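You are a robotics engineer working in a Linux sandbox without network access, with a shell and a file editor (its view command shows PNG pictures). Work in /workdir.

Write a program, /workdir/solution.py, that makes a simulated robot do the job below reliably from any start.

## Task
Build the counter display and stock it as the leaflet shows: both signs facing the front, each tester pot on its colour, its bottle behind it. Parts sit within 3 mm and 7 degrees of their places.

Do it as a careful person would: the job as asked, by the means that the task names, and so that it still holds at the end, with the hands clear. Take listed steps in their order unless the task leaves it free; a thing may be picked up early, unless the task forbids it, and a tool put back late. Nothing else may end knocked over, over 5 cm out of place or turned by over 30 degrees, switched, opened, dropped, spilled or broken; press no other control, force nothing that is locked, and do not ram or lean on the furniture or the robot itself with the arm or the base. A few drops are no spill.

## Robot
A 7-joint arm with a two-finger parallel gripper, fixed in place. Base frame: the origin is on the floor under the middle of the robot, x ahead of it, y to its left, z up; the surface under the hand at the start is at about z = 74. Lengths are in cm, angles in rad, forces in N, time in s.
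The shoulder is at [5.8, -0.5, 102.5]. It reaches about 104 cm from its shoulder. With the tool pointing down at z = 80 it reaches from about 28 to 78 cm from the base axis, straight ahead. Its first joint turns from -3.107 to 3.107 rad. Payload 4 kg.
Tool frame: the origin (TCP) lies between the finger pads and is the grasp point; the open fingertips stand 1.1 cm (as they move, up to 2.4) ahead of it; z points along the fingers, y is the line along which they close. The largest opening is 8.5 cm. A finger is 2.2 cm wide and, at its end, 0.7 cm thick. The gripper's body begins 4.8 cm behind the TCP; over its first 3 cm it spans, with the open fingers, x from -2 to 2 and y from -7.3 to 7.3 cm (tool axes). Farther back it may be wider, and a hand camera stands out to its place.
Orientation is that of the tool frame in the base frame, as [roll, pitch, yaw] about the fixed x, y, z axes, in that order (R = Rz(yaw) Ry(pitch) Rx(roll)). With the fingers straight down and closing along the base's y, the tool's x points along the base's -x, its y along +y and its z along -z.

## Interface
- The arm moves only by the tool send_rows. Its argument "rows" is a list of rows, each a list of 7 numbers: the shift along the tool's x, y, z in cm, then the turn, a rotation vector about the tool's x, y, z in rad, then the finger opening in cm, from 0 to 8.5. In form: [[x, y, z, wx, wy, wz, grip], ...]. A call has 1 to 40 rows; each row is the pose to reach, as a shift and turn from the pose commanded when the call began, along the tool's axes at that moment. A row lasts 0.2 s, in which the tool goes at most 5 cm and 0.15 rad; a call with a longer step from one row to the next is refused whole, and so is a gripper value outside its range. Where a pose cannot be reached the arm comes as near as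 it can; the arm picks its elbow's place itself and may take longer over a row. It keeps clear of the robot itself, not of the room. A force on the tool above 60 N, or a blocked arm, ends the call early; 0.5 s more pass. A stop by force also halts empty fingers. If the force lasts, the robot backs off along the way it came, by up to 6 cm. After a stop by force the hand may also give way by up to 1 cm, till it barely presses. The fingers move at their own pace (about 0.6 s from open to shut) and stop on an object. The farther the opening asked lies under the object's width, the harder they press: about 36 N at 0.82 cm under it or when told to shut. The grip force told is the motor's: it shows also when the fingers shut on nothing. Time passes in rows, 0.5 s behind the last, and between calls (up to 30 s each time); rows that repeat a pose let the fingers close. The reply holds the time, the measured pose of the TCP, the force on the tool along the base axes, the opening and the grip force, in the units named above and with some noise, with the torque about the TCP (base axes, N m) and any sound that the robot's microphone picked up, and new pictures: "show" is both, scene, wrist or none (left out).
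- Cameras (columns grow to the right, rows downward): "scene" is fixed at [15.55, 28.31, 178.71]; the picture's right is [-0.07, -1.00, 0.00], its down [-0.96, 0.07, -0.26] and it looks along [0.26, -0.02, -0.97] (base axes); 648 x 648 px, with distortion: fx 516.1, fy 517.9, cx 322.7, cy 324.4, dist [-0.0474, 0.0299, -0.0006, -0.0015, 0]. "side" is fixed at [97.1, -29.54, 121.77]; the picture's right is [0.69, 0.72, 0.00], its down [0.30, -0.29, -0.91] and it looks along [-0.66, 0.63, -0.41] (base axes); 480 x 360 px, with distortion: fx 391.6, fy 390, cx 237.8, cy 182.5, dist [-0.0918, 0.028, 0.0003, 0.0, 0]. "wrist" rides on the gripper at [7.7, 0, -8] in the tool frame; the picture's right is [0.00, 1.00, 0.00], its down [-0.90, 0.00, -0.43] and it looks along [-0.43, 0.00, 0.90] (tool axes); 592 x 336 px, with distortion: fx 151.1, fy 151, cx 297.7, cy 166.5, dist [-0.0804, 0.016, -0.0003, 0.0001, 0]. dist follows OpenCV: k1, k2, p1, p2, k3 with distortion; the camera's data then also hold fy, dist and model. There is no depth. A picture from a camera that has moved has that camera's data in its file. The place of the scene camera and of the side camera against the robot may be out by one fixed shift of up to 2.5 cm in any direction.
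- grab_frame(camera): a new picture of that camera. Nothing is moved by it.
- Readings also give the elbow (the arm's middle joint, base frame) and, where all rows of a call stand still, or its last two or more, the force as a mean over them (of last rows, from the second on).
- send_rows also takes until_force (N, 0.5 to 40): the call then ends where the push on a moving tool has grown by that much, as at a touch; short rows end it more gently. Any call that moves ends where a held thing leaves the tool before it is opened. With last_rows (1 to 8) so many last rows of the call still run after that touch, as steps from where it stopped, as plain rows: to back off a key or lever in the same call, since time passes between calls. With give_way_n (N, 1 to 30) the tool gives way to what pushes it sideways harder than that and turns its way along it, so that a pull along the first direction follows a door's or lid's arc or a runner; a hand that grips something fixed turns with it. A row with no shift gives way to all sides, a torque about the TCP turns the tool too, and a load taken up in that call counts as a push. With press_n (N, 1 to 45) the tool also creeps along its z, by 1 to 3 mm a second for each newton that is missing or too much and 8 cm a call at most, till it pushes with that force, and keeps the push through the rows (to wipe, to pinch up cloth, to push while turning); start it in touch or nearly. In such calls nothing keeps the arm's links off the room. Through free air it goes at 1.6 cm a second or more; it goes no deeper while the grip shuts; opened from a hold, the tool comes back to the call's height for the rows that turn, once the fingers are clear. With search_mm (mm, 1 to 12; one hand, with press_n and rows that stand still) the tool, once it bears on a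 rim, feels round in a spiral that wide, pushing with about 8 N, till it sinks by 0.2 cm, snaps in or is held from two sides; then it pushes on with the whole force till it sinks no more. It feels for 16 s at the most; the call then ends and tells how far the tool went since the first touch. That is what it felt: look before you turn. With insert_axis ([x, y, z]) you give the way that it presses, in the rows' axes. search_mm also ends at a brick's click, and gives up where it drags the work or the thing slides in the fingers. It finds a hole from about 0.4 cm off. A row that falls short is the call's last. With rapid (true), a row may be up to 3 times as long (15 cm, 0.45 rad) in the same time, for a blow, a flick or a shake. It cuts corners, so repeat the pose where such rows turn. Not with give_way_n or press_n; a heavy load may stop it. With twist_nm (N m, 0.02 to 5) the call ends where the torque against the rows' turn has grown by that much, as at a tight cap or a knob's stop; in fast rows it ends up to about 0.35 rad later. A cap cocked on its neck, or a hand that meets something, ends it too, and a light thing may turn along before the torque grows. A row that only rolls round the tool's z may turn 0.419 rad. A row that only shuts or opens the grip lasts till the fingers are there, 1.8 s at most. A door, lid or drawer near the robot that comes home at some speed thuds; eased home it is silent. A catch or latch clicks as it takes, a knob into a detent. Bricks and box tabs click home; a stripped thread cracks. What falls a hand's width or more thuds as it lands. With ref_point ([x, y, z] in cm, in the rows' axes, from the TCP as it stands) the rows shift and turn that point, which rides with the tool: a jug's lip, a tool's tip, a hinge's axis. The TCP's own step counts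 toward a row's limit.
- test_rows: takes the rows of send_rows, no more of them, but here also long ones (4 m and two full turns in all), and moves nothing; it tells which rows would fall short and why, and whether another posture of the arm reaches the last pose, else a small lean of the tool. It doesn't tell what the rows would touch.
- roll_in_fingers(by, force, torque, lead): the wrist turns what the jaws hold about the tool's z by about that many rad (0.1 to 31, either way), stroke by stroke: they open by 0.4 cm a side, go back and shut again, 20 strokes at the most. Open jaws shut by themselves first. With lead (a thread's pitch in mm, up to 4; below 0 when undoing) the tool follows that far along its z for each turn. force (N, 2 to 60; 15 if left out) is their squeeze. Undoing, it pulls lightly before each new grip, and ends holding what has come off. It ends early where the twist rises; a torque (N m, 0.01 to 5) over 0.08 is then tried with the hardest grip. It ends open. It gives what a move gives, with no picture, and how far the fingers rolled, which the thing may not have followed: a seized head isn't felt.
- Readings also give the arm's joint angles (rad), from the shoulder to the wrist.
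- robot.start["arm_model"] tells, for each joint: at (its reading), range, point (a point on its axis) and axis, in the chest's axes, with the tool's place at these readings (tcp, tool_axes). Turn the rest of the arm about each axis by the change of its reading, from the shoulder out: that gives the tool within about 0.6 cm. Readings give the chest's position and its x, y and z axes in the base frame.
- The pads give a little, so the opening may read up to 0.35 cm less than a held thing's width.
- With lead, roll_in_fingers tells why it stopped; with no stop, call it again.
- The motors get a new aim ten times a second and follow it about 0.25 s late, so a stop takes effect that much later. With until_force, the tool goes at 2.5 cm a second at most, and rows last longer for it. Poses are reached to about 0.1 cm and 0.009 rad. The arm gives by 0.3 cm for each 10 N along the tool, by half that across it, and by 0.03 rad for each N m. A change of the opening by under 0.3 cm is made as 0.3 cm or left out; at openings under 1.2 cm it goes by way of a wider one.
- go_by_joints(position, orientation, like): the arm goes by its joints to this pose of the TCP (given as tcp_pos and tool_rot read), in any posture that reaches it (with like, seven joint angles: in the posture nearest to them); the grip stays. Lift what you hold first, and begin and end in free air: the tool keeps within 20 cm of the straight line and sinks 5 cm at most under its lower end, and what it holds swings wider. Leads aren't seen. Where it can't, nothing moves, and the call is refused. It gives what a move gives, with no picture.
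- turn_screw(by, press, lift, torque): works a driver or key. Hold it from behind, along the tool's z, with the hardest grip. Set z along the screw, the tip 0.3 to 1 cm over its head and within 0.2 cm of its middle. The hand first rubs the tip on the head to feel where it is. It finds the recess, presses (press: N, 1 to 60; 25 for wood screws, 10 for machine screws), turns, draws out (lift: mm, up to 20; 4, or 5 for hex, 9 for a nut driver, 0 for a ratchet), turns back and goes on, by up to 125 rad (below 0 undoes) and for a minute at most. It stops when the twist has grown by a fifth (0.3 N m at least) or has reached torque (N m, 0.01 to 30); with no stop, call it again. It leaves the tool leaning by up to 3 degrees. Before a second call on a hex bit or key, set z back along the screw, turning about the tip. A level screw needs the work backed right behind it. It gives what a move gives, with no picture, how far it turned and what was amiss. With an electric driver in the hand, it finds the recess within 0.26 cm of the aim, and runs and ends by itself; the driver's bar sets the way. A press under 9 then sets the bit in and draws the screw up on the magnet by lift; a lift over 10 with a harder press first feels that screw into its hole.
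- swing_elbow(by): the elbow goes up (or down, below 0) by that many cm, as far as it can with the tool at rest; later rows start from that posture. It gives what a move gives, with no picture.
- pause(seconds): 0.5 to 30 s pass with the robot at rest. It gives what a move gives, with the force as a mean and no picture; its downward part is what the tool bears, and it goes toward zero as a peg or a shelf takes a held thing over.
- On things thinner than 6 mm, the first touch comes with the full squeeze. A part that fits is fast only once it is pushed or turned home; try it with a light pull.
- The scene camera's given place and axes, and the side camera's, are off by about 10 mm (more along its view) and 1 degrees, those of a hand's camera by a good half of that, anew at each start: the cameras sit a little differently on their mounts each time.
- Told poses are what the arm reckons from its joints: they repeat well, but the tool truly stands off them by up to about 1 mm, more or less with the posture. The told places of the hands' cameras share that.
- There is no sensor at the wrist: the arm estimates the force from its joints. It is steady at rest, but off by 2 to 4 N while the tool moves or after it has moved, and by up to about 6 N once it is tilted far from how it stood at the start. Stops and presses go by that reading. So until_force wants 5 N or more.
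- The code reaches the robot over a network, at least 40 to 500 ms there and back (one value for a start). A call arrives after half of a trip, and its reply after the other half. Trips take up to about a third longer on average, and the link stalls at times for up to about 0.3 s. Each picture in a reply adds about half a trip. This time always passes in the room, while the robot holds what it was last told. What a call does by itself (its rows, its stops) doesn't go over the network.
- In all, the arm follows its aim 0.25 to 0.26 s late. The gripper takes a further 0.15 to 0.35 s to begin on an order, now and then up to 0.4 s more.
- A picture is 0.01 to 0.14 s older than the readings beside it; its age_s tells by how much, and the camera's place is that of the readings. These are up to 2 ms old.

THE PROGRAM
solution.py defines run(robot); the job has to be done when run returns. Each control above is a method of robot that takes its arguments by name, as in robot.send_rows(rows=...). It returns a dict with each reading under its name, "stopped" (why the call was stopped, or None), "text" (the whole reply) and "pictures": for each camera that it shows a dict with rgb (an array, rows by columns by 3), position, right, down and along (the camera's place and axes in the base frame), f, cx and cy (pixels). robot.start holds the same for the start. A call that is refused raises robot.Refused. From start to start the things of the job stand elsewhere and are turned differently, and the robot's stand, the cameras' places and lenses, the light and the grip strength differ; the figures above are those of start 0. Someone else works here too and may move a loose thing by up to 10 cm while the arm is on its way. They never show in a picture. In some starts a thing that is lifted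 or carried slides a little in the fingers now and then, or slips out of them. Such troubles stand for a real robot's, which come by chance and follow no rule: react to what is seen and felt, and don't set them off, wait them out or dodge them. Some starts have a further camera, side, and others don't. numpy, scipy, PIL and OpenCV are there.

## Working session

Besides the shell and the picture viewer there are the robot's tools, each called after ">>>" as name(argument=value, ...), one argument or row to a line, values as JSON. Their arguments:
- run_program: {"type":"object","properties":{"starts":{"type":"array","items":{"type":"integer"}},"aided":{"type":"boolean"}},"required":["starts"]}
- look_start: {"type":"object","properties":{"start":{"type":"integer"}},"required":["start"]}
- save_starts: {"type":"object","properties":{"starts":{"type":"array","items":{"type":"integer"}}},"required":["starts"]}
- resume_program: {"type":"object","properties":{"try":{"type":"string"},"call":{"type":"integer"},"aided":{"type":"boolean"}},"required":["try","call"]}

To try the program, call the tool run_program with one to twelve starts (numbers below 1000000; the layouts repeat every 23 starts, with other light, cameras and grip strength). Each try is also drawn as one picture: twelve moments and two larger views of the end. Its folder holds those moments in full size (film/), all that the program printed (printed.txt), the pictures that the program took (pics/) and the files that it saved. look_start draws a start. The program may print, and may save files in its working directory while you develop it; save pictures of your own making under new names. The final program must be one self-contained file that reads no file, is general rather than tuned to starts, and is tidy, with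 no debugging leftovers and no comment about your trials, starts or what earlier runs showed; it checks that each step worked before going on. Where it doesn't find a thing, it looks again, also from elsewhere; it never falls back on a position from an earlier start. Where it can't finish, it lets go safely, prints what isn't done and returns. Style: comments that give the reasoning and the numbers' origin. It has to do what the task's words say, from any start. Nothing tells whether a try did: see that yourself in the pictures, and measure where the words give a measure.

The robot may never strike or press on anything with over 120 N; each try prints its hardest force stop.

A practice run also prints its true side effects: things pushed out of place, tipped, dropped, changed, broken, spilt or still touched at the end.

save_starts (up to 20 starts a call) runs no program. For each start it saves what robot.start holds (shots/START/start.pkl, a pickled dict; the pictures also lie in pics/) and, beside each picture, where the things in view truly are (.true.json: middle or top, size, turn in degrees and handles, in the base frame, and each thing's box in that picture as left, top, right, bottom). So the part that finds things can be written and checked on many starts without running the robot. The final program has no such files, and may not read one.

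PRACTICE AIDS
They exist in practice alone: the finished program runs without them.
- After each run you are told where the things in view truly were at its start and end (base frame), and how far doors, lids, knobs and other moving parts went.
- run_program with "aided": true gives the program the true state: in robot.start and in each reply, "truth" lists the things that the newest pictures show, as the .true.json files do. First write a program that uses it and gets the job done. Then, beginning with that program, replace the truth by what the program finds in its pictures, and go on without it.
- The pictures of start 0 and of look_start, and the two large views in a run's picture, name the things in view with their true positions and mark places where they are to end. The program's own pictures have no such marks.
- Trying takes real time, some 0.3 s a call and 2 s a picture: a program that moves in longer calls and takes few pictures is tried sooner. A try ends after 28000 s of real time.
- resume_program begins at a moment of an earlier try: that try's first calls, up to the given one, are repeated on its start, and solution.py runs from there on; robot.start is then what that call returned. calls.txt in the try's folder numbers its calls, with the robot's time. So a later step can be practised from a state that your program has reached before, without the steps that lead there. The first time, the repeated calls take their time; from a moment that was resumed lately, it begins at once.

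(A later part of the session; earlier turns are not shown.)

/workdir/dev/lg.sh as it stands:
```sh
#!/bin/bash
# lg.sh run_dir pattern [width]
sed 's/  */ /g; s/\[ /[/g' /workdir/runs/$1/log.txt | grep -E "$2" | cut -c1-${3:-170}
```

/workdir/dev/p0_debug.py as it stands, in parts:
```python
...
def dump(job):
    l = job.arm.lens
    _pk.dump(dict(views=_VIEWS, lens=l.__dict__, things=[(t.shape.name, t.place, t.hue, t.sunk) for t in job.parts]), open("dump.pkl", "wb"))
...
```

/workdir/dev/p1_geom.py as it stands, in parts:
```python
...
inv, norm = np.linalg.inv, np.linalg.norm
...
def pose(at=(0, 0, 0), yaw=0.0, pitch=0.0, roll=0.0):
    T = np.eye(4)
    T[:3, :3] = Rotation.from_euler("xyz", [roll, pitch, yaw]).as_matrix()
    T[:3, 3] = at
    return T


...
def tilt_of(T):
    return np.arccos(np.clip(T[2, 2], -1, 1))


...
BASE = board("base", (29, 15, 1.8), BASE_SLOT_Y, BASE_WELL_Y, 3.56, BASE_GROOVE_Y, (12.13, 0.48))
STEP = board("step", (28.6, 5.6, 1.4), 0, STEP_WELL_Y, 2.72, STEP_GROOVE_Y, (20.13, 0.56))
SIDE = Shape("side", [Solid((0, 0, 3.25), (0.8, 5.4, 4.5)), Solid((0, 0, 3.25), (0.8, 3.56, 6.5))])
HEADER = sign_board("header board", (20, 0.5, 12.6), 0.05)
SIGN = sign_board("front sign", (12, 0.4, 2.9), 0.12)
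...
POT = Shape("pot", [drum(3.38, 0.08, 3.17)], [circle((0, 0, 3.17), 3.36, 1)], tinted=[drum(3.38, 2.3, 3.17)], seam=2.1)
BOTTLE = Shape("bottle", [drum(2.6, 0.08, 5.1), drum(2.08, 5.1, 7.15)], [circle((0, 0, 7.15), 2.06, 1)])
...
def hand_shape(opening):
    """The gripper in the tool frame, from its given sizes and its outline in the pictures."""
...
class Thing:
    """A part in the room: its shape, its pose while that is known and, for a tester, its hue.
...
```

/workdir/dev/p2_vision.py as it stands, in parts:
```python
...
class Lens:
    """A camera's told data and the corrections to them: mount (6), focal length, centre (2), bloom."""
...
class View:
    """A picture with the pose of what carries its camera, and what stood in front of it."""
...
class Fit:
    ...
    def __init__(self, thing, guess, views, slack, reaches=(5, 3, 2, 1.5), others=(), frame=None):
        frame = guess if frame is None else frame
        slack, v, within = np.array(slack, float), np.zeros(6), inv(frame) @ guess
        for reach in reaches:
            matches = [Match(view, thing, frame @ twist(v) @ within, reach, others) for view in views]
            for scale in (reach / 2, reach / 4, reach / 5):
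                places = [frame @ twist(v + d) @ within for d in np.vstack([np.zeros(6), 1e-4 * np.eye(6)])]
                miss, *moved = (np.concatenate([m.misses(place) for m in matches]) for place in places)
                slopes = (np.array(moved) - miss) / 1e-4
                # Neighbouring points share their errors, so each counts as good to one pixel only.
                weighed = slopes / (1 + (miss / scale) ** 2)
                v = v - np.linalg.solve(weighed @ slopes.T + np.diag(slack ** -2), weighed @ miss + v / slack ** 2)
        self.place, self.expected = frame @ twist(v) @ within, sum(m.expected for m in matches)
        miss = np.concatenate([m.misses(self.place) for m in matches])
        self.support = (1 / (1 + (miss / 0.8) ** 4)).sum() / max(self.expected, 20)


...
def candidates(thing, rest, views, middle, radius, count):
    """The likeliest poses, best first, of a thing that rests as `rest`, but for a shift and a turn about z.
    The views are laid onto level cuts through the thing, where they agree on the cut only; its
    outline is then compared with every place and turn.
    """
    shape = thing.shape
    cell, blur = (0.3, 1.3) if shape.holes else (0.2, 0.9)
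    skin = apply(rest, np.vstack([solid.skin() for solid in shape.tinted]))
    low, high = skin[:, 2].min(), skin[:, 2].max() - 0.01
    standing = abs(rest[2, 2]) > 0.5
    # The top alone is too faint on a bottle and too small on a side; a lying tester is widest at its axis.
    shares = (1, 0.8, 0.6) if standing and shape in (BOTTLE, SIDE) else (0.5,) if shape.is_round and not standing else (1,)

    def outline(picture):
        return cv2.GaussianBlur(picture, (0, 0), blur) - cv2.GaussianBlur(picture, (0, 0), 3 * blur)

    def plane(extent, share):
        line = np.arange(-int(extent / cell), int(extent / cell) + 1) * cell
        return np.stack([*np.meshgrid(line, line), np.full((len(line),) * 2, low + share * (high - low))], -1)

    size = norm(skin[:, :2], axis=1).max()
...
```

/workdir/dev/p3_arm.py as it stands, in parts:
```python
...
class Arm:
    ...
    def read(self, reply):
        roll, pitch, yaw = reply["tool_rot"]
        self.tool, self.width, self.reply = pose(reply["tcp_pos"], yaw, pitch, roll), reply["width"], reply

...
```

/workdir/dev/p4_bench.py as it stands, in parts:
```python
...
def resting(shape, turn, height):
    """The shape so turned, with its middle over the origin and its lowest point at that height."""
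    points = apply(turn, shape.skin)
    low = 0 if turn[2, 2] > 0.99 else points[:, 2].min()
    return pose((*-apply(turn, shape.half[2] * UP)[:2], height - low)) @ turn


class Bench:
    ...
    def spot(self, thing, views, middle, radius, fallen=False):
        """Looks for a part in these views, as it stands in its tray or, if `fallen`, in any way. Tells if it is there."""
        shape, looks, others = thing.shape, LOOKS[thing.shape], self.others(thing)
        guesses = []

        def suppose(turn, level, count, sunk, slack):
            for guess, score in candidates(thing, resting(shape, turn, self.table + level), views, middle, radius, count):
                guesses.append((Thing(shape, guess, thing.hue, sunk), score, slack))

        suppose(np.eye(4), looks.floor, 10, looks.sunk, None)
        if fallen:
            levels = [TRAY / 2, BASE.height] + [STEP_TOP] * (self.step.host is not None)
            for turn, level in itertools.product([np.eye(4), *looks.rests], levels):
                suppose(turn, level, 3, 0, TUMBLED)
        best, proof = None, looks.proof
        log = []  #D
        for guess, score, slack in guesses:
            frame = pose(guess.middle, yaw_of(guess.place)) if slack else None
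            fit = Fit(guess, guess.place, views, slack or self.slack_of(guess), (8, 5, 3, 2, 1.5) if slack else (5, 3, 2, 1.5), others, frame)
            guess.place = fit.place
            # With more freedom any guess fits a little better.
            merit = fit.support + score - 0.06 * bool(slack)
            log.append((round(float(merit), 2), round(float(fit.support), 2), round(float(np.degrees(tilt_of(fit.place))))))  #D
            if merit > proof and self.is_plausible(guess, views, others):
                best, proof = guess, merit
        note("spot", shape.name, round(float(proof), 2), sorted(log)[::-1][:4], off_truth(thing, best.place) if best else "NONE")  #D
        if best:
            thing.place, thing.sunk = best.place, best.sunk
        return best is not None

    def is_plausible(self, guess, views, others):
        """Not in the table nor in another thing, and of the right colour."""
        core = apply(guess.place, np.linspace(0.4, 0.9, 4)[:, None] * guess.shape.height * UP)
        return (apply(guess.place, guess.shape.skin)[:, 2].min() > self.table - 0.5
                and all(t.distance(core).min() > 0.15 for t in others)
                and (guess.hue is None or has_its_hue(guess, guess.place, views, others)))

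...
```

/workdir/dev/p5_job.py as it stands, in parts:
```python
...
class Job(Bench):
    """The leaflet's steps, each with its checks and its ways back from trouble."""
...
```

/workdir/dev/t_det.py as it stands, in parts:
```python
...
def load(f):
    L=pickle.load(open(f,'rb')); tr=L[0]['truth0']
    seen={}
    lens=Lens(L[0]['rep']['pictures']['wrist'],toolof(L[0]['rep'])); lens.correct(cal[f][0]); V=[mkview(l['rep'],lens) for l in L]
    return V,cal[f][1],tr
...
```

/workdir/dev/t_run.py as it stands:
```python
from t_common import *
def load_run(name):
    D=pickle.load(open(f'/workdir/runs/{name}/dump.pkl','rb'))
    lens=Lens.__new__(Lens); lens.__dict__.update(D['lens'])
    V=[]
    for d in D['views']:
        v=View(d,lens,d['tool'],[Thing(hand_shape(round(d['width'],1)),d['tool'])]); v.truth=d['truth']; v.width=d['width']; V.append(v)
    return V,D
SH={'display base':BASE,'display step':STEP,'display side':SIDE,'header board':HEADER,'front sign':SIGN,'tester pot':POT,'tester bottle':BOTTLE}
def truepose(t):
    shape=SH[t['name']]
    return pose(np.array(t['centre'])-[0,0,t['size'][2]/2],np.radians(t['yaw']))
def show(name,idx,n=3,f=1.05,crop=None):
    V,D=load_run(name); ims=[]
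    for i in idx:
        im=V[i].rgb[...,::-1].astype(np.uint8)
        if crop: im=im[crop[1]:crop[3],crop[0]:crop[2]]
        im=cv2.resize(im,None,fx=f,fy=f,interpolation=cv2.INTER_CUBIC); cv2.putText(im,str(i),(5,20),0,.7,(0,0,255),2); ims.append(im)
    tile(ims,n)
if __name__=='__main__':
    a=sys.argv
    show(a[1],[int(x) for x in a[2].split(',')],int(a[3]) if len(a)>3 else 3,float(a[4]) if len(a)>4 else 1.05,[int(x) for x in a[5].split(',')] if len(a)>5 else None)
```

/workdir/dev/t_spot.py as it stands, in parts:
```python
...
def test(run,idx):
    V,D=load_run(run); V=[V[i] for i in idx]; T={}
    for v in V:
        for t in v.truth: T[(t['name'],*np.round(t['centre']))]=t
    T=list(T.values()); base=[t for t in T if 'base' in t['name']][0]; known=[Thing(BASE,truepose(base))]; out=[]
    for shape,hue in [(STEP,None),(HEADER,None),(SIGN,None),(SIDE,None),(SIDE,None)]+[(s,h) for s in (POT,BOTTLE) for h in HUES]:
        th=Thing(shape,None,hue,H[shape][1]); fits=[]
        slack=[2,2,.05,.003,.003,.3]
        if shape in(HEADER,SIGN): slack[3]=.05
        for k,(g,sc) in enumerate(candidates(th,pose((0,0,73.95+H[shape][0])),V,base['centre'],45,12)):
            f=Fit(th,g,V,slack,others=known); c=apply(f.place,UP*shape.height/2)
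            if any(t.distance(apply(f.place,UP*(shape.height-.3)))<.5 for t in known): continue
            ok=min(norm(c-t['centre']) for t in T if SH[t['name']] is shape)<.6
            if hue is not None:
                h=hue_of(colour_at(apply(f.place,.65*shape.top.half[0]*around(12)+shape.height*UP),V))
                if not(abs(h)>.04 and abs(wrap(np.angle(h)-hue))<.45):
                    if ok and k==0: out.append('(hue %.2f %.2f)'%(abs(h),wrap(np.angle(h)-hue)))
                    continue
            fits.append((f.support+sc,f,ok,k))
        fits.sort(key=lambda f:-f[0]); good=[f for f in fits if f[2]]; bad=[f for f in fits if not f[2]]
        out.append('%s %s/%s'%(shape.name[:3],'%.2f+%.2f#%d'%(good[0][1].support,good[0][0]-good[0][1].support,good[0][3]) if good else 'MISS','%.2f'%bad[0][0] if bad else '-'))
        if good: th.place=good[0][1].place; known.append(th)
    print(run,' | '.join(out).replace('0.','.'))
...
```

```bash
cd /workdir/dev; grep -n "def candidates" -A48 old_p2.txt; grep -n "class Fit" -A28 old_p2.txt; grep -n "def spot" -A30 old_p4.txt
```

```text
172:def candidates(thing, rest, views, middle, radius, count):
173-    """The likeliest poses, best first, of a thing that rests as `rest`, but for a shift and a turn about z.
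174-
175-    The views are laid onto a level cut through the thing, where they agree on that cut only; its
176-    outline is then compared with every place and turn.
177-    """
178-    shape = thing.shape
179-    cell, blur = (0.3, 1.3) if shape.holes else (0.2, 0.9)
180-    skin = apply(rest, shape.skin)
181-    low, high = skin[:, 2].min(), skin[:, 2].max() - 0.01
182-    # A bottle's pale cap alone is too faint; a tester on its side is widest at its axis.
183-    shares = (1,) if shape.period else (0.5,) if abs(rest[2, 2]) < 0.5 else (1, 0.8, 0.6) if shape is BOTTLE else (1,)
184-
185-    def outline(picture):
186-        return cv2.GaussianBlur(picture, (0, 0), blur) - cv2.GaussianBlur(picture, (0, 0), 3 * blur)
187-
188-    def plane(extent, z):
189-        line = np.arange(-int(extent / cell), int(extent / cell) + 1) * cell
190-        return np.stack([*np.meshgrid(line, line), np.full((len(line),) * 2, z)], -1)
191-
192-    size = norm(skin[:, :2], axis=1).max()
193-    total, weight = 0, 0.5 * len(shares)
194-    for share, view in itertools.product(shares, views):
195-        ground = plane(radius + size, low + share * (high - low)) + [middle[0], middle[1], 0]
196-        free = cv2.resize(view.sees(ground[::4, ::4]).astype(np.float32), ground.shape[:2])
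197-        total = total + free * np.tanh(outline(likeness(thing, view.sample(view.project(ground)))))
198-        weight = weight + free
199-    evidence = (total / weight).astype(np.float32)
200-    cut = apply(inv(rest), plane(size + 1.5, low + shares[0] * (high - low)))
201-    inside = shape.distance(cut)
202-    for hole in shape.holes:
203-        inside = np.maximum(inside, -hole.distance(cut))
204-    stencil = outline(cv2.GaussianBlur((inside < 0).astype(np.float32), (0, 0), 0.5))
205-    stencil /= np.abs(stencil).sum()
206-    # Between two turns the ends move by 2 cells. A board's holes tell its front, a plate's outline does not.
207-    span = np.pi if shape.period and not shape.holes else 2 * np.pi if shape.holes or abs(rest[2, 2]) < 0.5 else 0
208-    yaws = np.arange(0, span + 1e-3, 2 * cell / size)
209-    best, best_yaw = np.full(evidence.shape, -1, np.float32), np.zeros(evidence.shape)
210-    for yaw in yaws:
211-        turn = cv2.getRotationMatrix2D((len(stencil) // 2,) * 2, -np.degrees(yaw), 1)
212-        score = cv2.filter2D(evidence, -1, cv2.warpAffine(stencil, turn, stencil.shape), borderType=0)
213-        best_yaw[score > best] = yaw
214-        best = np.maximum(best, score)
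215-    peaks = np.argwhere((best == maximum_filter(best, int(2 / cell))) & (best > 0.05))
216-    peaks = sorted(map(tuple, peaks), key=lambda k: -best[k])[:count]
217-    return [(pose((*ground[k][:2], 0), best_yaw[k]) @ rest, best[k]) for k in peaks]
218-
219-
220-def colour_at(points, views, others=()):
105:class Fit:
106-    """A shape's pose fitted to the edges in some views.
107-
108-    `slack` is the doubt in the guess along and about the shape's own axes. `support` is the share
109-    of the edges due to be seen that were found in place; `doubt` is what is left of the slack.
110-    """
111-
112-    def __init__(self, thing, guess, views, slack=FLAT, reaches=(5, 3, 2, 1.5), others=()):
113-        slack = np.array(slack, float) * [1, 1, 1, 1, 1, 1 if thing.shape.period else 1e-6]
114-        v = np.zeros(6)
115-        for reach in reaches:
116-            matches = [Match(view, thing, guess @ twist(v), reach, others) for view in views]
117-            for scale in (reach / 2, reach / 4, reach / 5):
118-                miss, *moved = (np.concatenate([m.misses(place) for m in matches])
119-                                for place in [guess @ twist(v + d) for d in np.vstack([np.zeros(6), 1e-4 * np.eye(6)])])
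120-                slopes = (np.array(moved) - miss) / 1e-4
121-                # Neighbouring points share their errors, so each counts as good to one pixel only.
122-                weighed = slopes / (1 + (miss / scale) ** 2)
123-                normal = weighed @ slopes.T + np.diag(slack ** -2)
124-                v = v - np.linalg.solve(normal, weighed @ miss + v / slack ** 2)
125-        self.place, self.doubt = guess @ twist(v), np.sqrt(np.diag(inv(normal)))
126-        self.expected = sum(m.expected for m in matches)
127-        self.count = int(sum((np.abs(m.misses(self.place)) < 0.7).sum() for m in matches))
128-        self.support = self.count / max(self.expected, 20 * len(views))
129-
130-
131-def calibrate(lens, sightings):
132-    """Corrects the lens so that all views agree on the level base; gives the base's pose.
133-
176:    def spot(self, thing, views, middle, radius):
177-        """Looks for a part standing in these views. Tells whether it is there."""
178-        how, others = HANDLING[thing.shape], self.others(thing)
179-        thing.sunk, fits = how.sunk, []
180-        slack = [2, 2, 0.3, 0.003, 0.003, 0.3] if not how.sunk else [2, 2, 0.05, 0.05, 0.003, 0.3]
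181-        for guess, score in candidates(thing, pose((self.table + how.floor) * UP), views, middle, radius, 8):
182-            fit = Fit(thing, guess, views, slack, others=others)
183-            core = apply(fit.place, UP * (thing.shape.height - 0.3))
184-            if all(t.distance(core) > 0.5 for t in others) and self.is_right(thing, fit.place, views):
185-                fits.append((fit.support + score, fit))
186-        fits.sort(key=lambda f: -f[0])
187-        note("spot", thing.shape.name, [(round(float(s), 2), round(f.support, 2), f.expected) for s, f in fits[:3]], off_truth(thing, fits[0][1].place) if fits else "")  #D
188-        if not fits or fits[0][1].support < 0.5:
189-            return False
190-        thing.place = fits[0][1].place
191-        return True
192-
193-    def look_at(self, point, heading, lean=-0.3, distance=24):
194-        """A view of the point, from higher up if the hand has no room there."""
195-        goal = self.arm.within_reach(self.arm.aimed(point, heading, lean, distance))
196-        while self.clearance([goal], self.arm.width if self.held else 0, [self.held], self.load()) < 2:
197-            goal = self.arm.within_reach(raised(goal, 1))
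198-        return self.look(goal, 0)
199-
200-    def find_base(self):
201-        middle = self.base.place[:3, 3]
202-        bearing = np.arctan2(*(middle - self.arm.shoulder)[1::-1])
203-        for turn in (0, -1.3, 1.3):
204-            view = self.look_at(middle, bearing + turn, -0.3, 30)
205-            for guess, _ in candidates(self.base, pose(self.table * UP), [view], middle, 14, 4):
206-                riders = [Thing(t.shape, guess @ inv(self.base.place) @ t.place) for t in self.things if t.host]
```

```bash
cd /workdir/dev; cat t_common.py; python3 t_run.py 010_start3 0,1,2,3,4,5 2 1.3; ./lg.sh 010_start3 "spot|plan|TROUBLE|=====" 200 | head -40
```

```text
import pickle,glob,sys,time
exec(open('/workdir/dev/p1_geom.py').read()+open('/workdir/dev/p2_vision.py').read())
np.set_printoptions(precision=3,suppress=True,linewidth=200)
def toolof(rep): r=rep['tool_rot']; return pose(rep['tcp_pos'],r[2],r[1],r[0])
def mkview(rep,lens): T=toolof(rep); return View(rep['pictures']['wrist'],lens,T,[Thing(hand_shape(rep['width']),T)])
def draw(view,items,f=3,others=(),crop=None):
    im=cv2.resize(view.rgb[...,::-1].astype(np.uint8),None,fx=f,fy=f,interpolation=cv2.INTER_CUBIC); allp=[]
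    for shape,T in items:
        P=apply(T,shape.edges(apply(inv(T),view.camera[:3,3]))[0])
        if not len(P): continue
        s=view.sees(P,others); U=view.project(P); allp.append(U)
        for u,o in zip(U,s): cv2.circle(im,tuple(np.round((np.clip(u,-50,2000)+.5)*f-.5).astype(int)),1,(0,0,255) if o else (255,128,0),-1)
    if crop:
        U=np.vstack(allp); c=(U.min(0)+U.max(0))/2*f; im=cv2.getRectSubPix(im,crop,(float(c[0]),float(c[1])))
    return im
def tile(ims,n,name='/tmp/a.png'):
    ims=list(ims)
    while len(ims)%n: ims.append(ims[0]*0)
    cv2.imwrite(name,np.vstack([np.hstack(ims[i:i+n]) for i in range(0,len(ims),n)]))
spot step 1.55 [(1.55, 0.96, 0), (0.96, 0.57, 0), (0.92, 0.54, 0), (0.71, 0.42, 0)] truth-off [0.11 -0.03 -0.11] tilt 0
spot header board 1.35 [(1.35, 0.74, 0), (0.57, 0.3, 2), (0.56, 0.28, 1), (0.52, 0.26, 1)] truth-off [-0.04 0.31 -0.04] tilt 3
spot front sign 1.47 [(1.47, 0.89, 1), (1.03, 0.58, 0), (0.89, 0.61, 0), (0.84, 0.61, 0)] truth-off [0.03 0.06 -0.02] tilt 0
spot side 1.19 [(1.19, 0.92, 5), (0.82, 0.59, 3), (0.81, 0.58, 1), (0.8, 0.55, 3)] truth-off [35.15 23.18 -0.01] tilt 0
spot side 1.0 [(1.11, 0.84, 3), (0.82, 0.59, 3), (0.81, 0.58, 1), (0.8, 0.55, 3)] NONE
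spot pot 1.16 [(1.16, 0.79, 0), (0.63, 0.38, 0), (0.45, 0.29, 0), (0.44, 0.34, 0)] truth-off [0.03 -0.02 -0.09] tilt 0
spot pot 1.09 [(1.09, 0.81, 0), (0.74, 0.35, 0), (0.49, 0.26, 0), (0.48, 0.33, 0)] truth-off [0.04 -0.05 -0.05] tilt 0
spot pot 1.07 [(1.07, 0.77, 0), (0.45, 0.31, 0)] truth-off [0.01 -0.03 -0.08] tilt 0
spot pot 1.07 [(1.07, 0.69, 0), (0.58, 0.28, 0), (0.4, 0.25, 0), (0.4, 0.21, 0)] truth-off [0. -0.05 -0.06] tilt 0
spot pot 0.98 [(0.98, 0.79, 0), (0.48, 0.27, 0), (0.32, 0.27, 0)] truth-off [-0.01 -0.01 -0.06] tilt 0
spot bottle 1.09 [(1.09, 0.8, 0), (0.45, 0.35, 0), (0.39, 0.31, 0), (0.38, 0.3, 0)] truth-off [0.02 -0.08 -0.06] tilt 0
spot bottle 1.25 [(1.25, 0.85, 0), (0.5, 0.37, 0), (0.5, 0.35, 0), (0.47, 0.35, 0)] truth-off [0.06 -0.01 -0.16] tilt 0
spot bottle 0.93 [(0.93, 0.72, 0), (0.32, 0.26, 0)] truth-off [0.05 -0.01 -0.05] tilt 0
spot bottle 1.09 [(1.09, 0.67, 0), (0.68, 0.46, 0), (0.65, 0.52, 0), (0.53, 0.39, 0)] truth-off [0.11 -0.08 -0.12] tilt 0
spot bottle 0.96 [(0.96, 0.7, 0), (0.29, 0.22, 0), (0.28, 0.22, 0), (0.25, 0.2, 0)] truth-off [0.15 -0.07 -0.1 ] tilt 0
===== side
TROUBLE side no grasp suits it [57.57 33.35 94.94] truth-off [27.19 -20.35 13.89] tilt 0
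spot side 1.0 [(0.85, 0.67, 5), (0.76, 0.57, 4), (0.69, 0.55, 5), (0.65, 0.5, 7)] NONE
spot side 1.24 [(1.24, 0.96, 4), (1.16, 0.95, 7), (1.05, 0.92, 90), (0.94, 0.65, 4)] truth-off [34.18 22.35 -0.01] tilt 0
spot side 1.0 [(0.81, 0.62, 4), (0.74, 0.6, 5), (0.74, 0.54, 4), (0.72, 0.57, 14)] NONE
spot side 1.25 [(1.25, 0.96, 4), (1.13, 0.9, 7), (0.98, 0.66, 4), (0.94, 0.67, 9)] truth-off [34.27 22.44 -0.01] tilt 0
spot side 1.0 [(0.74, 0.6, 5), (0.71, 0.57, 8), (0.68, 0.47, 4), (0.67, 0.52, 3)] NONE
spot side 1.25 [(1.25, 0.96, 4), (1.17, 0.95, 5), (0.96, 0.63, 4), (0.93, 0.65, 4)] truth-off [34.54 22.87 -0.01] tilt 0
spot side 1.0 [(0.86, 0.67, 4), (0.84, 0.7, 4), (0.75, 0.54, 3), (0.74, 0.6, 9)] NONE
spot side 1.23 [(1.23, 0.97, 4), (1.15, 0.95, 6), (0.92, 0.67, 7), (0.92, 0.66, 5)] truth-off [34.27 22.48 -0.01] tilt 0
TROUBLE side it is nowhere to be seen [39.47 39.84 99.98] truth-off [8.6 -13.41 19. ] tilt 0
spot side 1.0 [(0.69, 0.56, 6), (0.68, 0.55, 15), (0.67, 0.51, 3), (0.65, 0.46, 4)] NONE
spot side 1.24 [(1.24, 0.98, 4), (1.13, 0.94, 8), (0.95, 0.64, 4), (0.93, 0.66, 7)] truth-off [34.17 22.29 -0.01] tilt 0
spot side 1.0 [(0.76, 0.63, 16), (0.71, 0.54, 0), (0.68, 0.49, 4), (0.64, 0.49, 3)] NONE
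spot side 1.22 [(1.22, 0.96, 4), (1.13, 0.92, 6), (0.95, 0.63, 4), (0.9, 0.68, 10)] truth-off [33.57 21.63 -0.01] tilt 0
spot side 1.0 [(0.77, 0.64, 6), (0.75, 0.55, 3), (0.72, 0.58, 7), (0.72, 0.53, 0)] NONE
spot side 1.23 [(1.23, 0.96, 5), (1.12, 0.91, 6), (0.93, 0.63, 4), (0.91, 0.66, 11)] truth-off [34.07 22.19 -0.01] tilt 0
spot side 1.0 [(0.8, 0.6, 4), (0.75, 0.61, 9), (0.74, 0.6, 5), (0.67, 0.51, 3)] NONE
spot side 1.25 [(1.25, 0.97, 4), (1.18, 0.95, 7), (0.96, 0.7, 11), (0.93, 0.8, 92)] truth-off [34.22 22.4 -0.01] tilt 0
TROUBLE side it is nowhere to be seen [39.46 39.76 99.99] truth-off [8.6 -13.5 19. ] tilt 0
spot side 1.0 [(0.83, 0.65, 4), (0.69, 0.56, 5), (0.67, 0.54, 7), (0.66, 0.52, 8)] NONE
spot side 1.23 [(1.23, 0.96, 4), (1.15, 0.93, 7), (1.08, 0.97, 90), (0.95, 0.64, 3)] truth-off [34.26 22.43 -0.01] tilt 0
spot side 1.0 [(0.76, 0.57, 4), (0.72, 0.58, 12), (0.7, 0.56, 10), (0.66, 0.49, 4)] NONE
spot side 1.27 [(1.27, 0.98, 4), (1.17, 0.94, 12), (1.17, 0.94, 6), (0.97, 0.64, 4)] truth-off [34.27 22.36 -0.01] tilt 0
spot side 1.0 [(0.87, 0.69, 4), (0.77, 0.58, 4), (0.74, 0.6, 7), (0.72, 0.59, 6)] NONE
```

View /tmp/a.png

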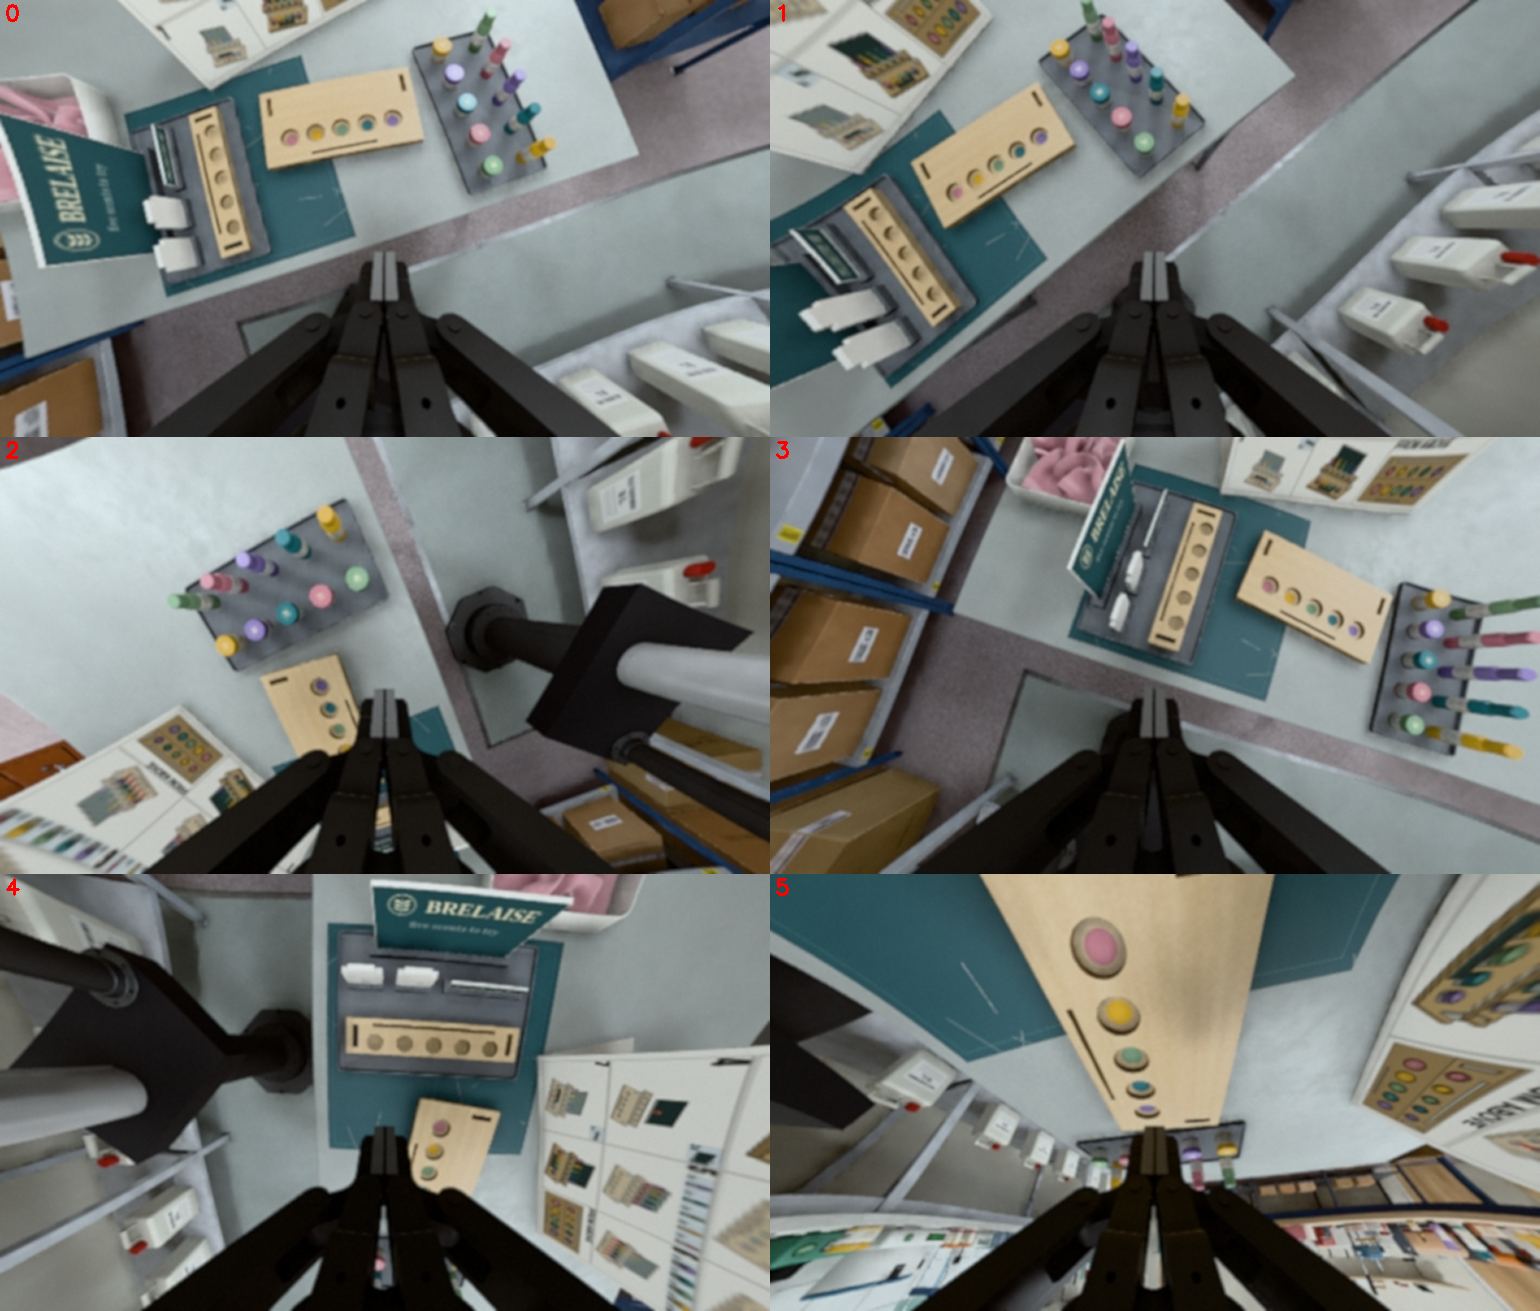

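```bash
cd /workdir/dev; cat > t_bench.py <<'EOF'
import pickle,sys,time,types
src=''.join(open('/workdir/dev/'+f).read() for f in ('p1_geom.py','p2_vision.py','p3_arm.py','p4_bench.py','p5_job.py'))
exec(src)
np.set_printoptions(precision=3,suppress=True,linewidth=200)
LOG=[];TRUTH=[]
VERBOSE=False
def note(*a):
    LOG.append(a)
    if VERBOSE: print(*[round(float(v),3) if isinstance(v,(float,np.floating)) else v for v in a])
def off_truth(thing,place=None):
    place=thing.place if place is None else place
    c=place[:3,3]+place[:3,2]*thing.shape.height/2
    T=[t for t in TRUTH if thing.shape.name in t['name']]
    return round(float(min(norm(c-t['centre']) for t in T)),2) if T else -1
SH={'display base':BASE,'display step':STEP,'display side':SIDE,'header board':HEADER,'front sign':SIGN,'tester pot':POT,'tester bottle':BOTTLE}
def truepose(t):
    return pose(np.array(t['centre'])-[0,0,t['size'][2]/2],np.radians(t['yaw']))
def load_run(name):
    D=pickle.load(open(f'/workdir/runs/{name}/dump.pkl','rb'))
    lens=Lens.__new__(Lens); lens.__dict__.update(D['lens'])
    V=[]
    for d in D['views']:
        v=View(d,lens,d['tool'],[Thing(hand_shape(round(d['width'],1)),d['tool'])]); v.truth=d['truth']; v.width=d['width']; V.append(v)
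    return V,D
def truth_of(V):
    T={}
    for v in V:
        for t in v.truth or []: T[(t['name'],*np.round(np.array(t['centre'])/1.5))]=t
    return list(T.values())
HUES=np.radians([-9,42,105,-173,-92])
def make_job(run,V,idx):
    start=int(run.split('start')[1])
    st=pickle.load(open(f'/workdir/shots/{start if start<40 else start%23}/start.pkl','rb'))
    job=Job(types.SimpleNamespace(start=st)); job.arm.lens=V[0].lens
    TRUTH[:]=truth_of([V[i] for i in idx])
    base=[t for t in TRUTH if 'base' in t['name']][0]
    job.base.place=truepose(base); job.table=73.95
    for h,p,b in zip(HUES,job.pots,job.bottles): p.hue=b.hue=h
    return job
EOF
cat > t_side.py <<'EOF'
from t_bench import *
import t_bench
for run in sys.argv[1:]:
    V,D=load_run(run); job=make_job(run,V,range(5)); V=V[:5]
    th=job.sides[0]; out=[]
    C=candidates(th,resting(SIDE,np.eye(4),job.table+.6),V,job.base.middle,45,40)
    for k,(g,sc) in enumerate(C):
        d=off_truth(th,g)
        if d<1.5: out.append('#%d %.2f d%.1f'%(k,sc,d))
    print(run,out,'best %.2f'%C[0][1])
EOF
python3 t_side.py 009_start{1,2,3,4,5,6,7,8} 010_start{3,8}
```

```text
009_start1 [] best 0.31
009_start2 [] best 0.29
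009_start3 ['#23 0.20 d0.2', '#34 0.18 d0.1'] best 0.27
009_start4 [] best 0.38
009_start5 [] best 0.35
009_start6 [] best 0.28
009_start7 [] best 0.31
009_start8 [] best 0.32
010_start3 ['#28 0.19 d0.2', '#36 0.18 d0.1'] best 0.28
010_start8 [] best 0.31
```

```bash
cd /workdir/dev; python3 - <<'EOF'
s=open('p2_vision.py').read()
old='''    # The top alone is too faint on a bottle and too small on a side; a lying tester is widest at its axis.
    shares = (1, 0.8, 0.6) if standing and shape in (BOTTLE, SIDE) else (0.5,) if shape.is_round and not standing else (1,)
'''
new='''    # A bottle's pale cap alone is too faint; a lying tester is widest at its axis.
    shares = (0.5,) if shape.is_round and not standing else (1, 0.8, 0.6) if shape is BOTTLE else (1,)
'''
assert old in s
open('p2_vision.py','w').write(s.replace(old,new))
EOF
python3 t_side.py 009_start{1,2,3,4,5,6,7,8} 010_start{3,8} 008_start{0,4}
```

```text
009_start1 ['#0 0.45 d0.1', '#7 0.38 d0.2'] best 0.45
009_start2 ['#1 0.48 d0.2', '#4 0.44 d0.1'] best 0.51
009_start3 ['#0 0.49 d0.1', '#1 0.46 d0.2'] best 0.49
009_start4 ['#0 0.59 d0.1', '#1 0.56 d0.1'] best 0.59
009_start5 ['#2 0.49 d0.1', '#3 0.45 d0.1'] best 0.52
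009_start6 [] best 0.50
009_start7 ['#0 0.51 d0.1', '#4 0.44 d0.1'] best 0.51
009_start8 ['#0 0.49 d0.2', '#9 0.37 d0.1'] best 0.49
010_start3 ['#0 0.49 d0.1', '#1 0.45 d0.2'] best 0.49
010_start8 ['#0 0.49 d0.1', '#10 0.37 d0.1'] best 0.49
008_start0 ['#1 0.51 d0.0', '#8 0.45 d0.1'] best 0.52
008_start4 ['#0 0.55 d0.2', '#1 0.53 d0.2'] best 0.55
```

```bash
cd /workdir/dev; sed -i 's|/ max(self.expected, 20)$|/ max(self.expected, 25 * len(views))|' p2_vision.py
python3 - <<'EOF'
s=open('p4_bench.py').read()
s=s.replace("suppose(np.eye(4), looks.floor, 10, looks.sunk, None)","suppose(np.eye(4), looks.floor, 20 if shape is SIDE else 8, looks.sunk, None)")
s=s.replace('''log.append((round(float(merit), 2), round(float(fit.support), 2), round(float(np.degrees(tilt_of(fit.place))))))  #D''','''log.append((round(float(merit), 2), round(float(fit.support), 2), round(float(np.degrees(tilt_of(fit.place)))), fit.expected, guess))  #D''')
s=s.replace('''sorted(log)[::-1][:4], off_truth(thing, best.place) if best else "NONE")  #D''','''[l[:4] for l in sorted(log, key=lambda l: -l[0])[:3]], off_truth(thing, best.place) if best else "NONE")  #D
        self.spot_log = [(*l, others) for l in log]  #D''')
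open('p4_bench.py','w').write(s)
EOF
cat > t_surv.py <<'EOF'
from t_bench import *
for run in sys.argv[1:]:
    V,D=load_run(run); job=make_job(run,V,range(5)); V=V[:5]; out=[]; t0=time.time()
    for th in job.parts:
        job.spot(th,V,job.base.middle,45)
        L=[l for l in job.spot_log if job.is_plausible(l[4],V,l[5])]
        good=[l for l in L if off_truth(th,l[4].place)<.7]; bad=[l for l in L if off_truth(th,l[4].place)>=.7]
        out.append('%s %s/%s'%(th.shape.name[:3],'%.2f'%max(l[0] for l in good) if good else 'MISS','%.2f'%max(l[0] for l in bad) if bad else '-'))
    print(run,' '.join(out).replace('0.','.'),'%.0fs'%(time.time()-t0))
EOF
(python3 t_surv.py 009_start{1,2,3,4,5} &  python3 t_surv.py 009_start{7,8} 010_start{3,8} 008_start0; wait)
```

```text
009_start7 ste 1.44/.92 hea 1.43/.71 fro 1.42/.86 sid 1.49/.92 sid 1.40/.92 pot 1.18/.66 pot 1.04/.74 pot .99/.49 pot 1.15/.62 pot .99/.54 bot 1.10/.36 bot 1.17/.60 bot .81/- bot 1.10/.45 bot .96/.37 23s
009_start8 ste 1.38/.83 hea 1.35/.64 fro 1.38/.91 sid 1.43/1.05 sid 1.31/1.05 pot 1.21/.57 pot 1.08/.65 pot 1.02/.42 pot 1.07/.58 pot .94/.53 bot 1.09/.43 bot 1.21/.50 bot .85/- bot 1.11/.43 bot .96/- 26s
010_start3 ste 1.55/.96 hea 1.35/.58 fro 1.47/1.02 sid 1.45/.99 sid 1.40/.99 pot 1.15/.61 pot 1.09/.73 pot MISS/- pot 1.06/.58 pot .97/.47 bot 1.09/.35 bot 1.25/.51 bot .94/- bot 1.09/.48 bot .95/.27 26s
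010_start8 ste 1.40/.85 hea 1.36/.64 fro 1.42/.85 sid 1.44/.87 sid 1.30/.87 pot 1.21/.55 pot 1.11/.65 pot .98/.43 pot 1.09/.60 pot .95/.52 bot 1.14/.48 bot 1.18/.51 bot .89/- bot 1.11/.43 bot .97/- 28s
008_start0 ste 1.48/.97 hea 1.44/.78 fro 1.55/.80 sid 1.43/1.00 sid 1.42/1.00 pot 1.20/.68 pot 1.05/.74 pot 1.06/.52 pot 1.26/.69 pot 1.06/.60 bot 1.08/.60 bot 1.12/.62 bot .92/.44 bot 1.14/.45 bot 1.01/.32 30s
009_start1 ste 1.27/.84 hea 1.18/.65 fro 1.13/.75 sid 1.24/.88 sid 1.18/.88 pot .93/.58 pot .85/.66 pot .88/.45 pot .95/.56 pot .83/.50 bot .90/.46 bot .94/.54 bot .76/- bot .95/.49 bot .81/.33 24s
009_start2 ste 1.45/.92 hea 1.44/.66 fro 1.52/.89 sid 1.43/1.15 sid 1.38/1.15 pot 1.13/.60 pot 1.03/.77 pot 1.04/.52 pot 1.20/.66 pot 1.05/.63 bot 1.10/.48 bot 1.22/.62 bot .99/.50 bot 1.16/.79 bot 1.04/.33 26s
009_start3 ste 1.55/.95 hea 1.35/.61 fro 1.46/.99 sid 1.46/1.12 sid 1.43/1.12 pot 1.12/.64 pot 1.12/.72 pot .98/.47 pot 1.08/.58 pot .96/.48 bot 1.08/.36 bot 1.16/.51 bot .97/- bot 1.05/.48 bot .93/.27 27s
009_start4 ste 1.59/1.04 hea 1.44/.97 fro 1.54/.85 sid 1.54/1.11 sid 1.50/1.11 pot 1.32/.73 pot 1.24/.76 pot 1.04/.57 pot 1.29/.66 pot 1.18/.63 bot 1.20/.47 bot 1.29/.72 bot 1.00/- bot 1.22/.65 bot 1.08/.27 30s
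009_start5 ste 1.41/.89 hea 1.44/.73 fro 1.50/1.06 sid 1.38/.94 sid 1.37/.94 pot 1.13/.59 pot 1.00/.66 pot 1.04/.53 pot 1.14/.68 pot 1.03/.57 bot 1.07/.48 bot 1.10/.55 bot .92/- bot 1.14/.37 bot .97/.35 29s
```

```bash
cd /workdir/dev; ls ../shots/3 ../shots/3/pics; python3 - <<'EOF'
import json,glob
for f in sorted(glob.glob('/workdir/shots/3/pics/*.true.json')):
    d=json.load(open(f)); print(f,type(d),len(d))
    L=d if isinstance(d,list) else d.get('things')
    for t in L[:3]: print(t)
EOF
```

```text
../shots/3:
pics
start.pkl

../shots/3/pics:
000_scene.json
000_scene.png
000_scene.true.json
000_side.json
000_side.png
000_side.true.json
000_wrist.json
000_wrist.png
000_wrist.true.json
/workdir/shots/3/pics/000_scene.true.json <class 'dict'> 2
{'name': 'display base', 'centre': [60.1, 35.7, 74.9], 'size': [29.0, 15.0, 1.8], 'yaw': -52.0, 'tilt': 0, 'foot_top_z': [74.0, 75.8], 'box': [271, 223, 388, 358]}
{'name': 'display side', 'centre': [30.4, 53.7, 77.8], 'size': [0.8, 5.4, 6.5], 'yaw': -45.0, 'tilt': 0, 'foot_top_z': [74.6, 81.1], 'box': [204, 183, 229, 207]}
{'name': 'display side', 'centre': [25.1, 48.4, 77.8], 'size': [0.8, 5.4, 6.5], 'yaw': -45.0, 'tilt': 0, 'foot_top_z': [74.6, 81.1], 'box': [177, 202, 202, 224]}
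/workdir/shots/3/pics/000_side.true.json <class 'dict'> 2
{'name': 'display base', 'centre': [60.1, 35.7, 74.9], 'size': [29.0, 15.0, 1.8], 'yaw': -52.0, 'tilt': 0, 'foot_top_z': [74.0, 75.8], 'box': [261, 191, 326, 261]}
{'name': 'display side', 'centre': [30.4, 53.7, 77.8], 'size': [0.8, 5.4, 6.5], 'yaw': -45.0, 'tilt': 0, 'foot_top_z': [74.6, 81.1], 'box': [259, 152, 276, 168]}
{'name': 'display side', 'centre': [25.1, 48.4, 77.8], 'size': [0.8, 5.4, 6.5], 'yaw': -45.0, 'tilt': 0, 'foot_top_z': [74.6, 81.1], 'box': [239, 151, 254, 167]}
/workdir/shots/3/pics/000_wrist.true.json <class 'dict'> 2
{'name': 'display base', 'centre': [60.1, 35.7, 74.9], 'size': [29.0, 15.0, 1.8], 'yaw': -52.0, 'tilt': 0, 'foot_top_z': [74.0, 75.8], 'box': [262, 164, 359, 236]}
{'name': 'display side', 'centre': [30.4, 53.7, 77.8], 'size': [0.8, 5.4, 6.5], 'yaw': -45.0, 'tilt': 0, 'foot_top_z': [74.6, 81.1], 'box': [378, 103, 403, 125]}
{'name': 'display side', 'centre': [25.1, 48.4, 77.8], 'size': [0.8, 5.4, 6.5], 'yaw': -45.0, 'tilt': 0, 'foot_top_z': [74.6, 81.1], 'box': [361, 76, 386, 100]}
```

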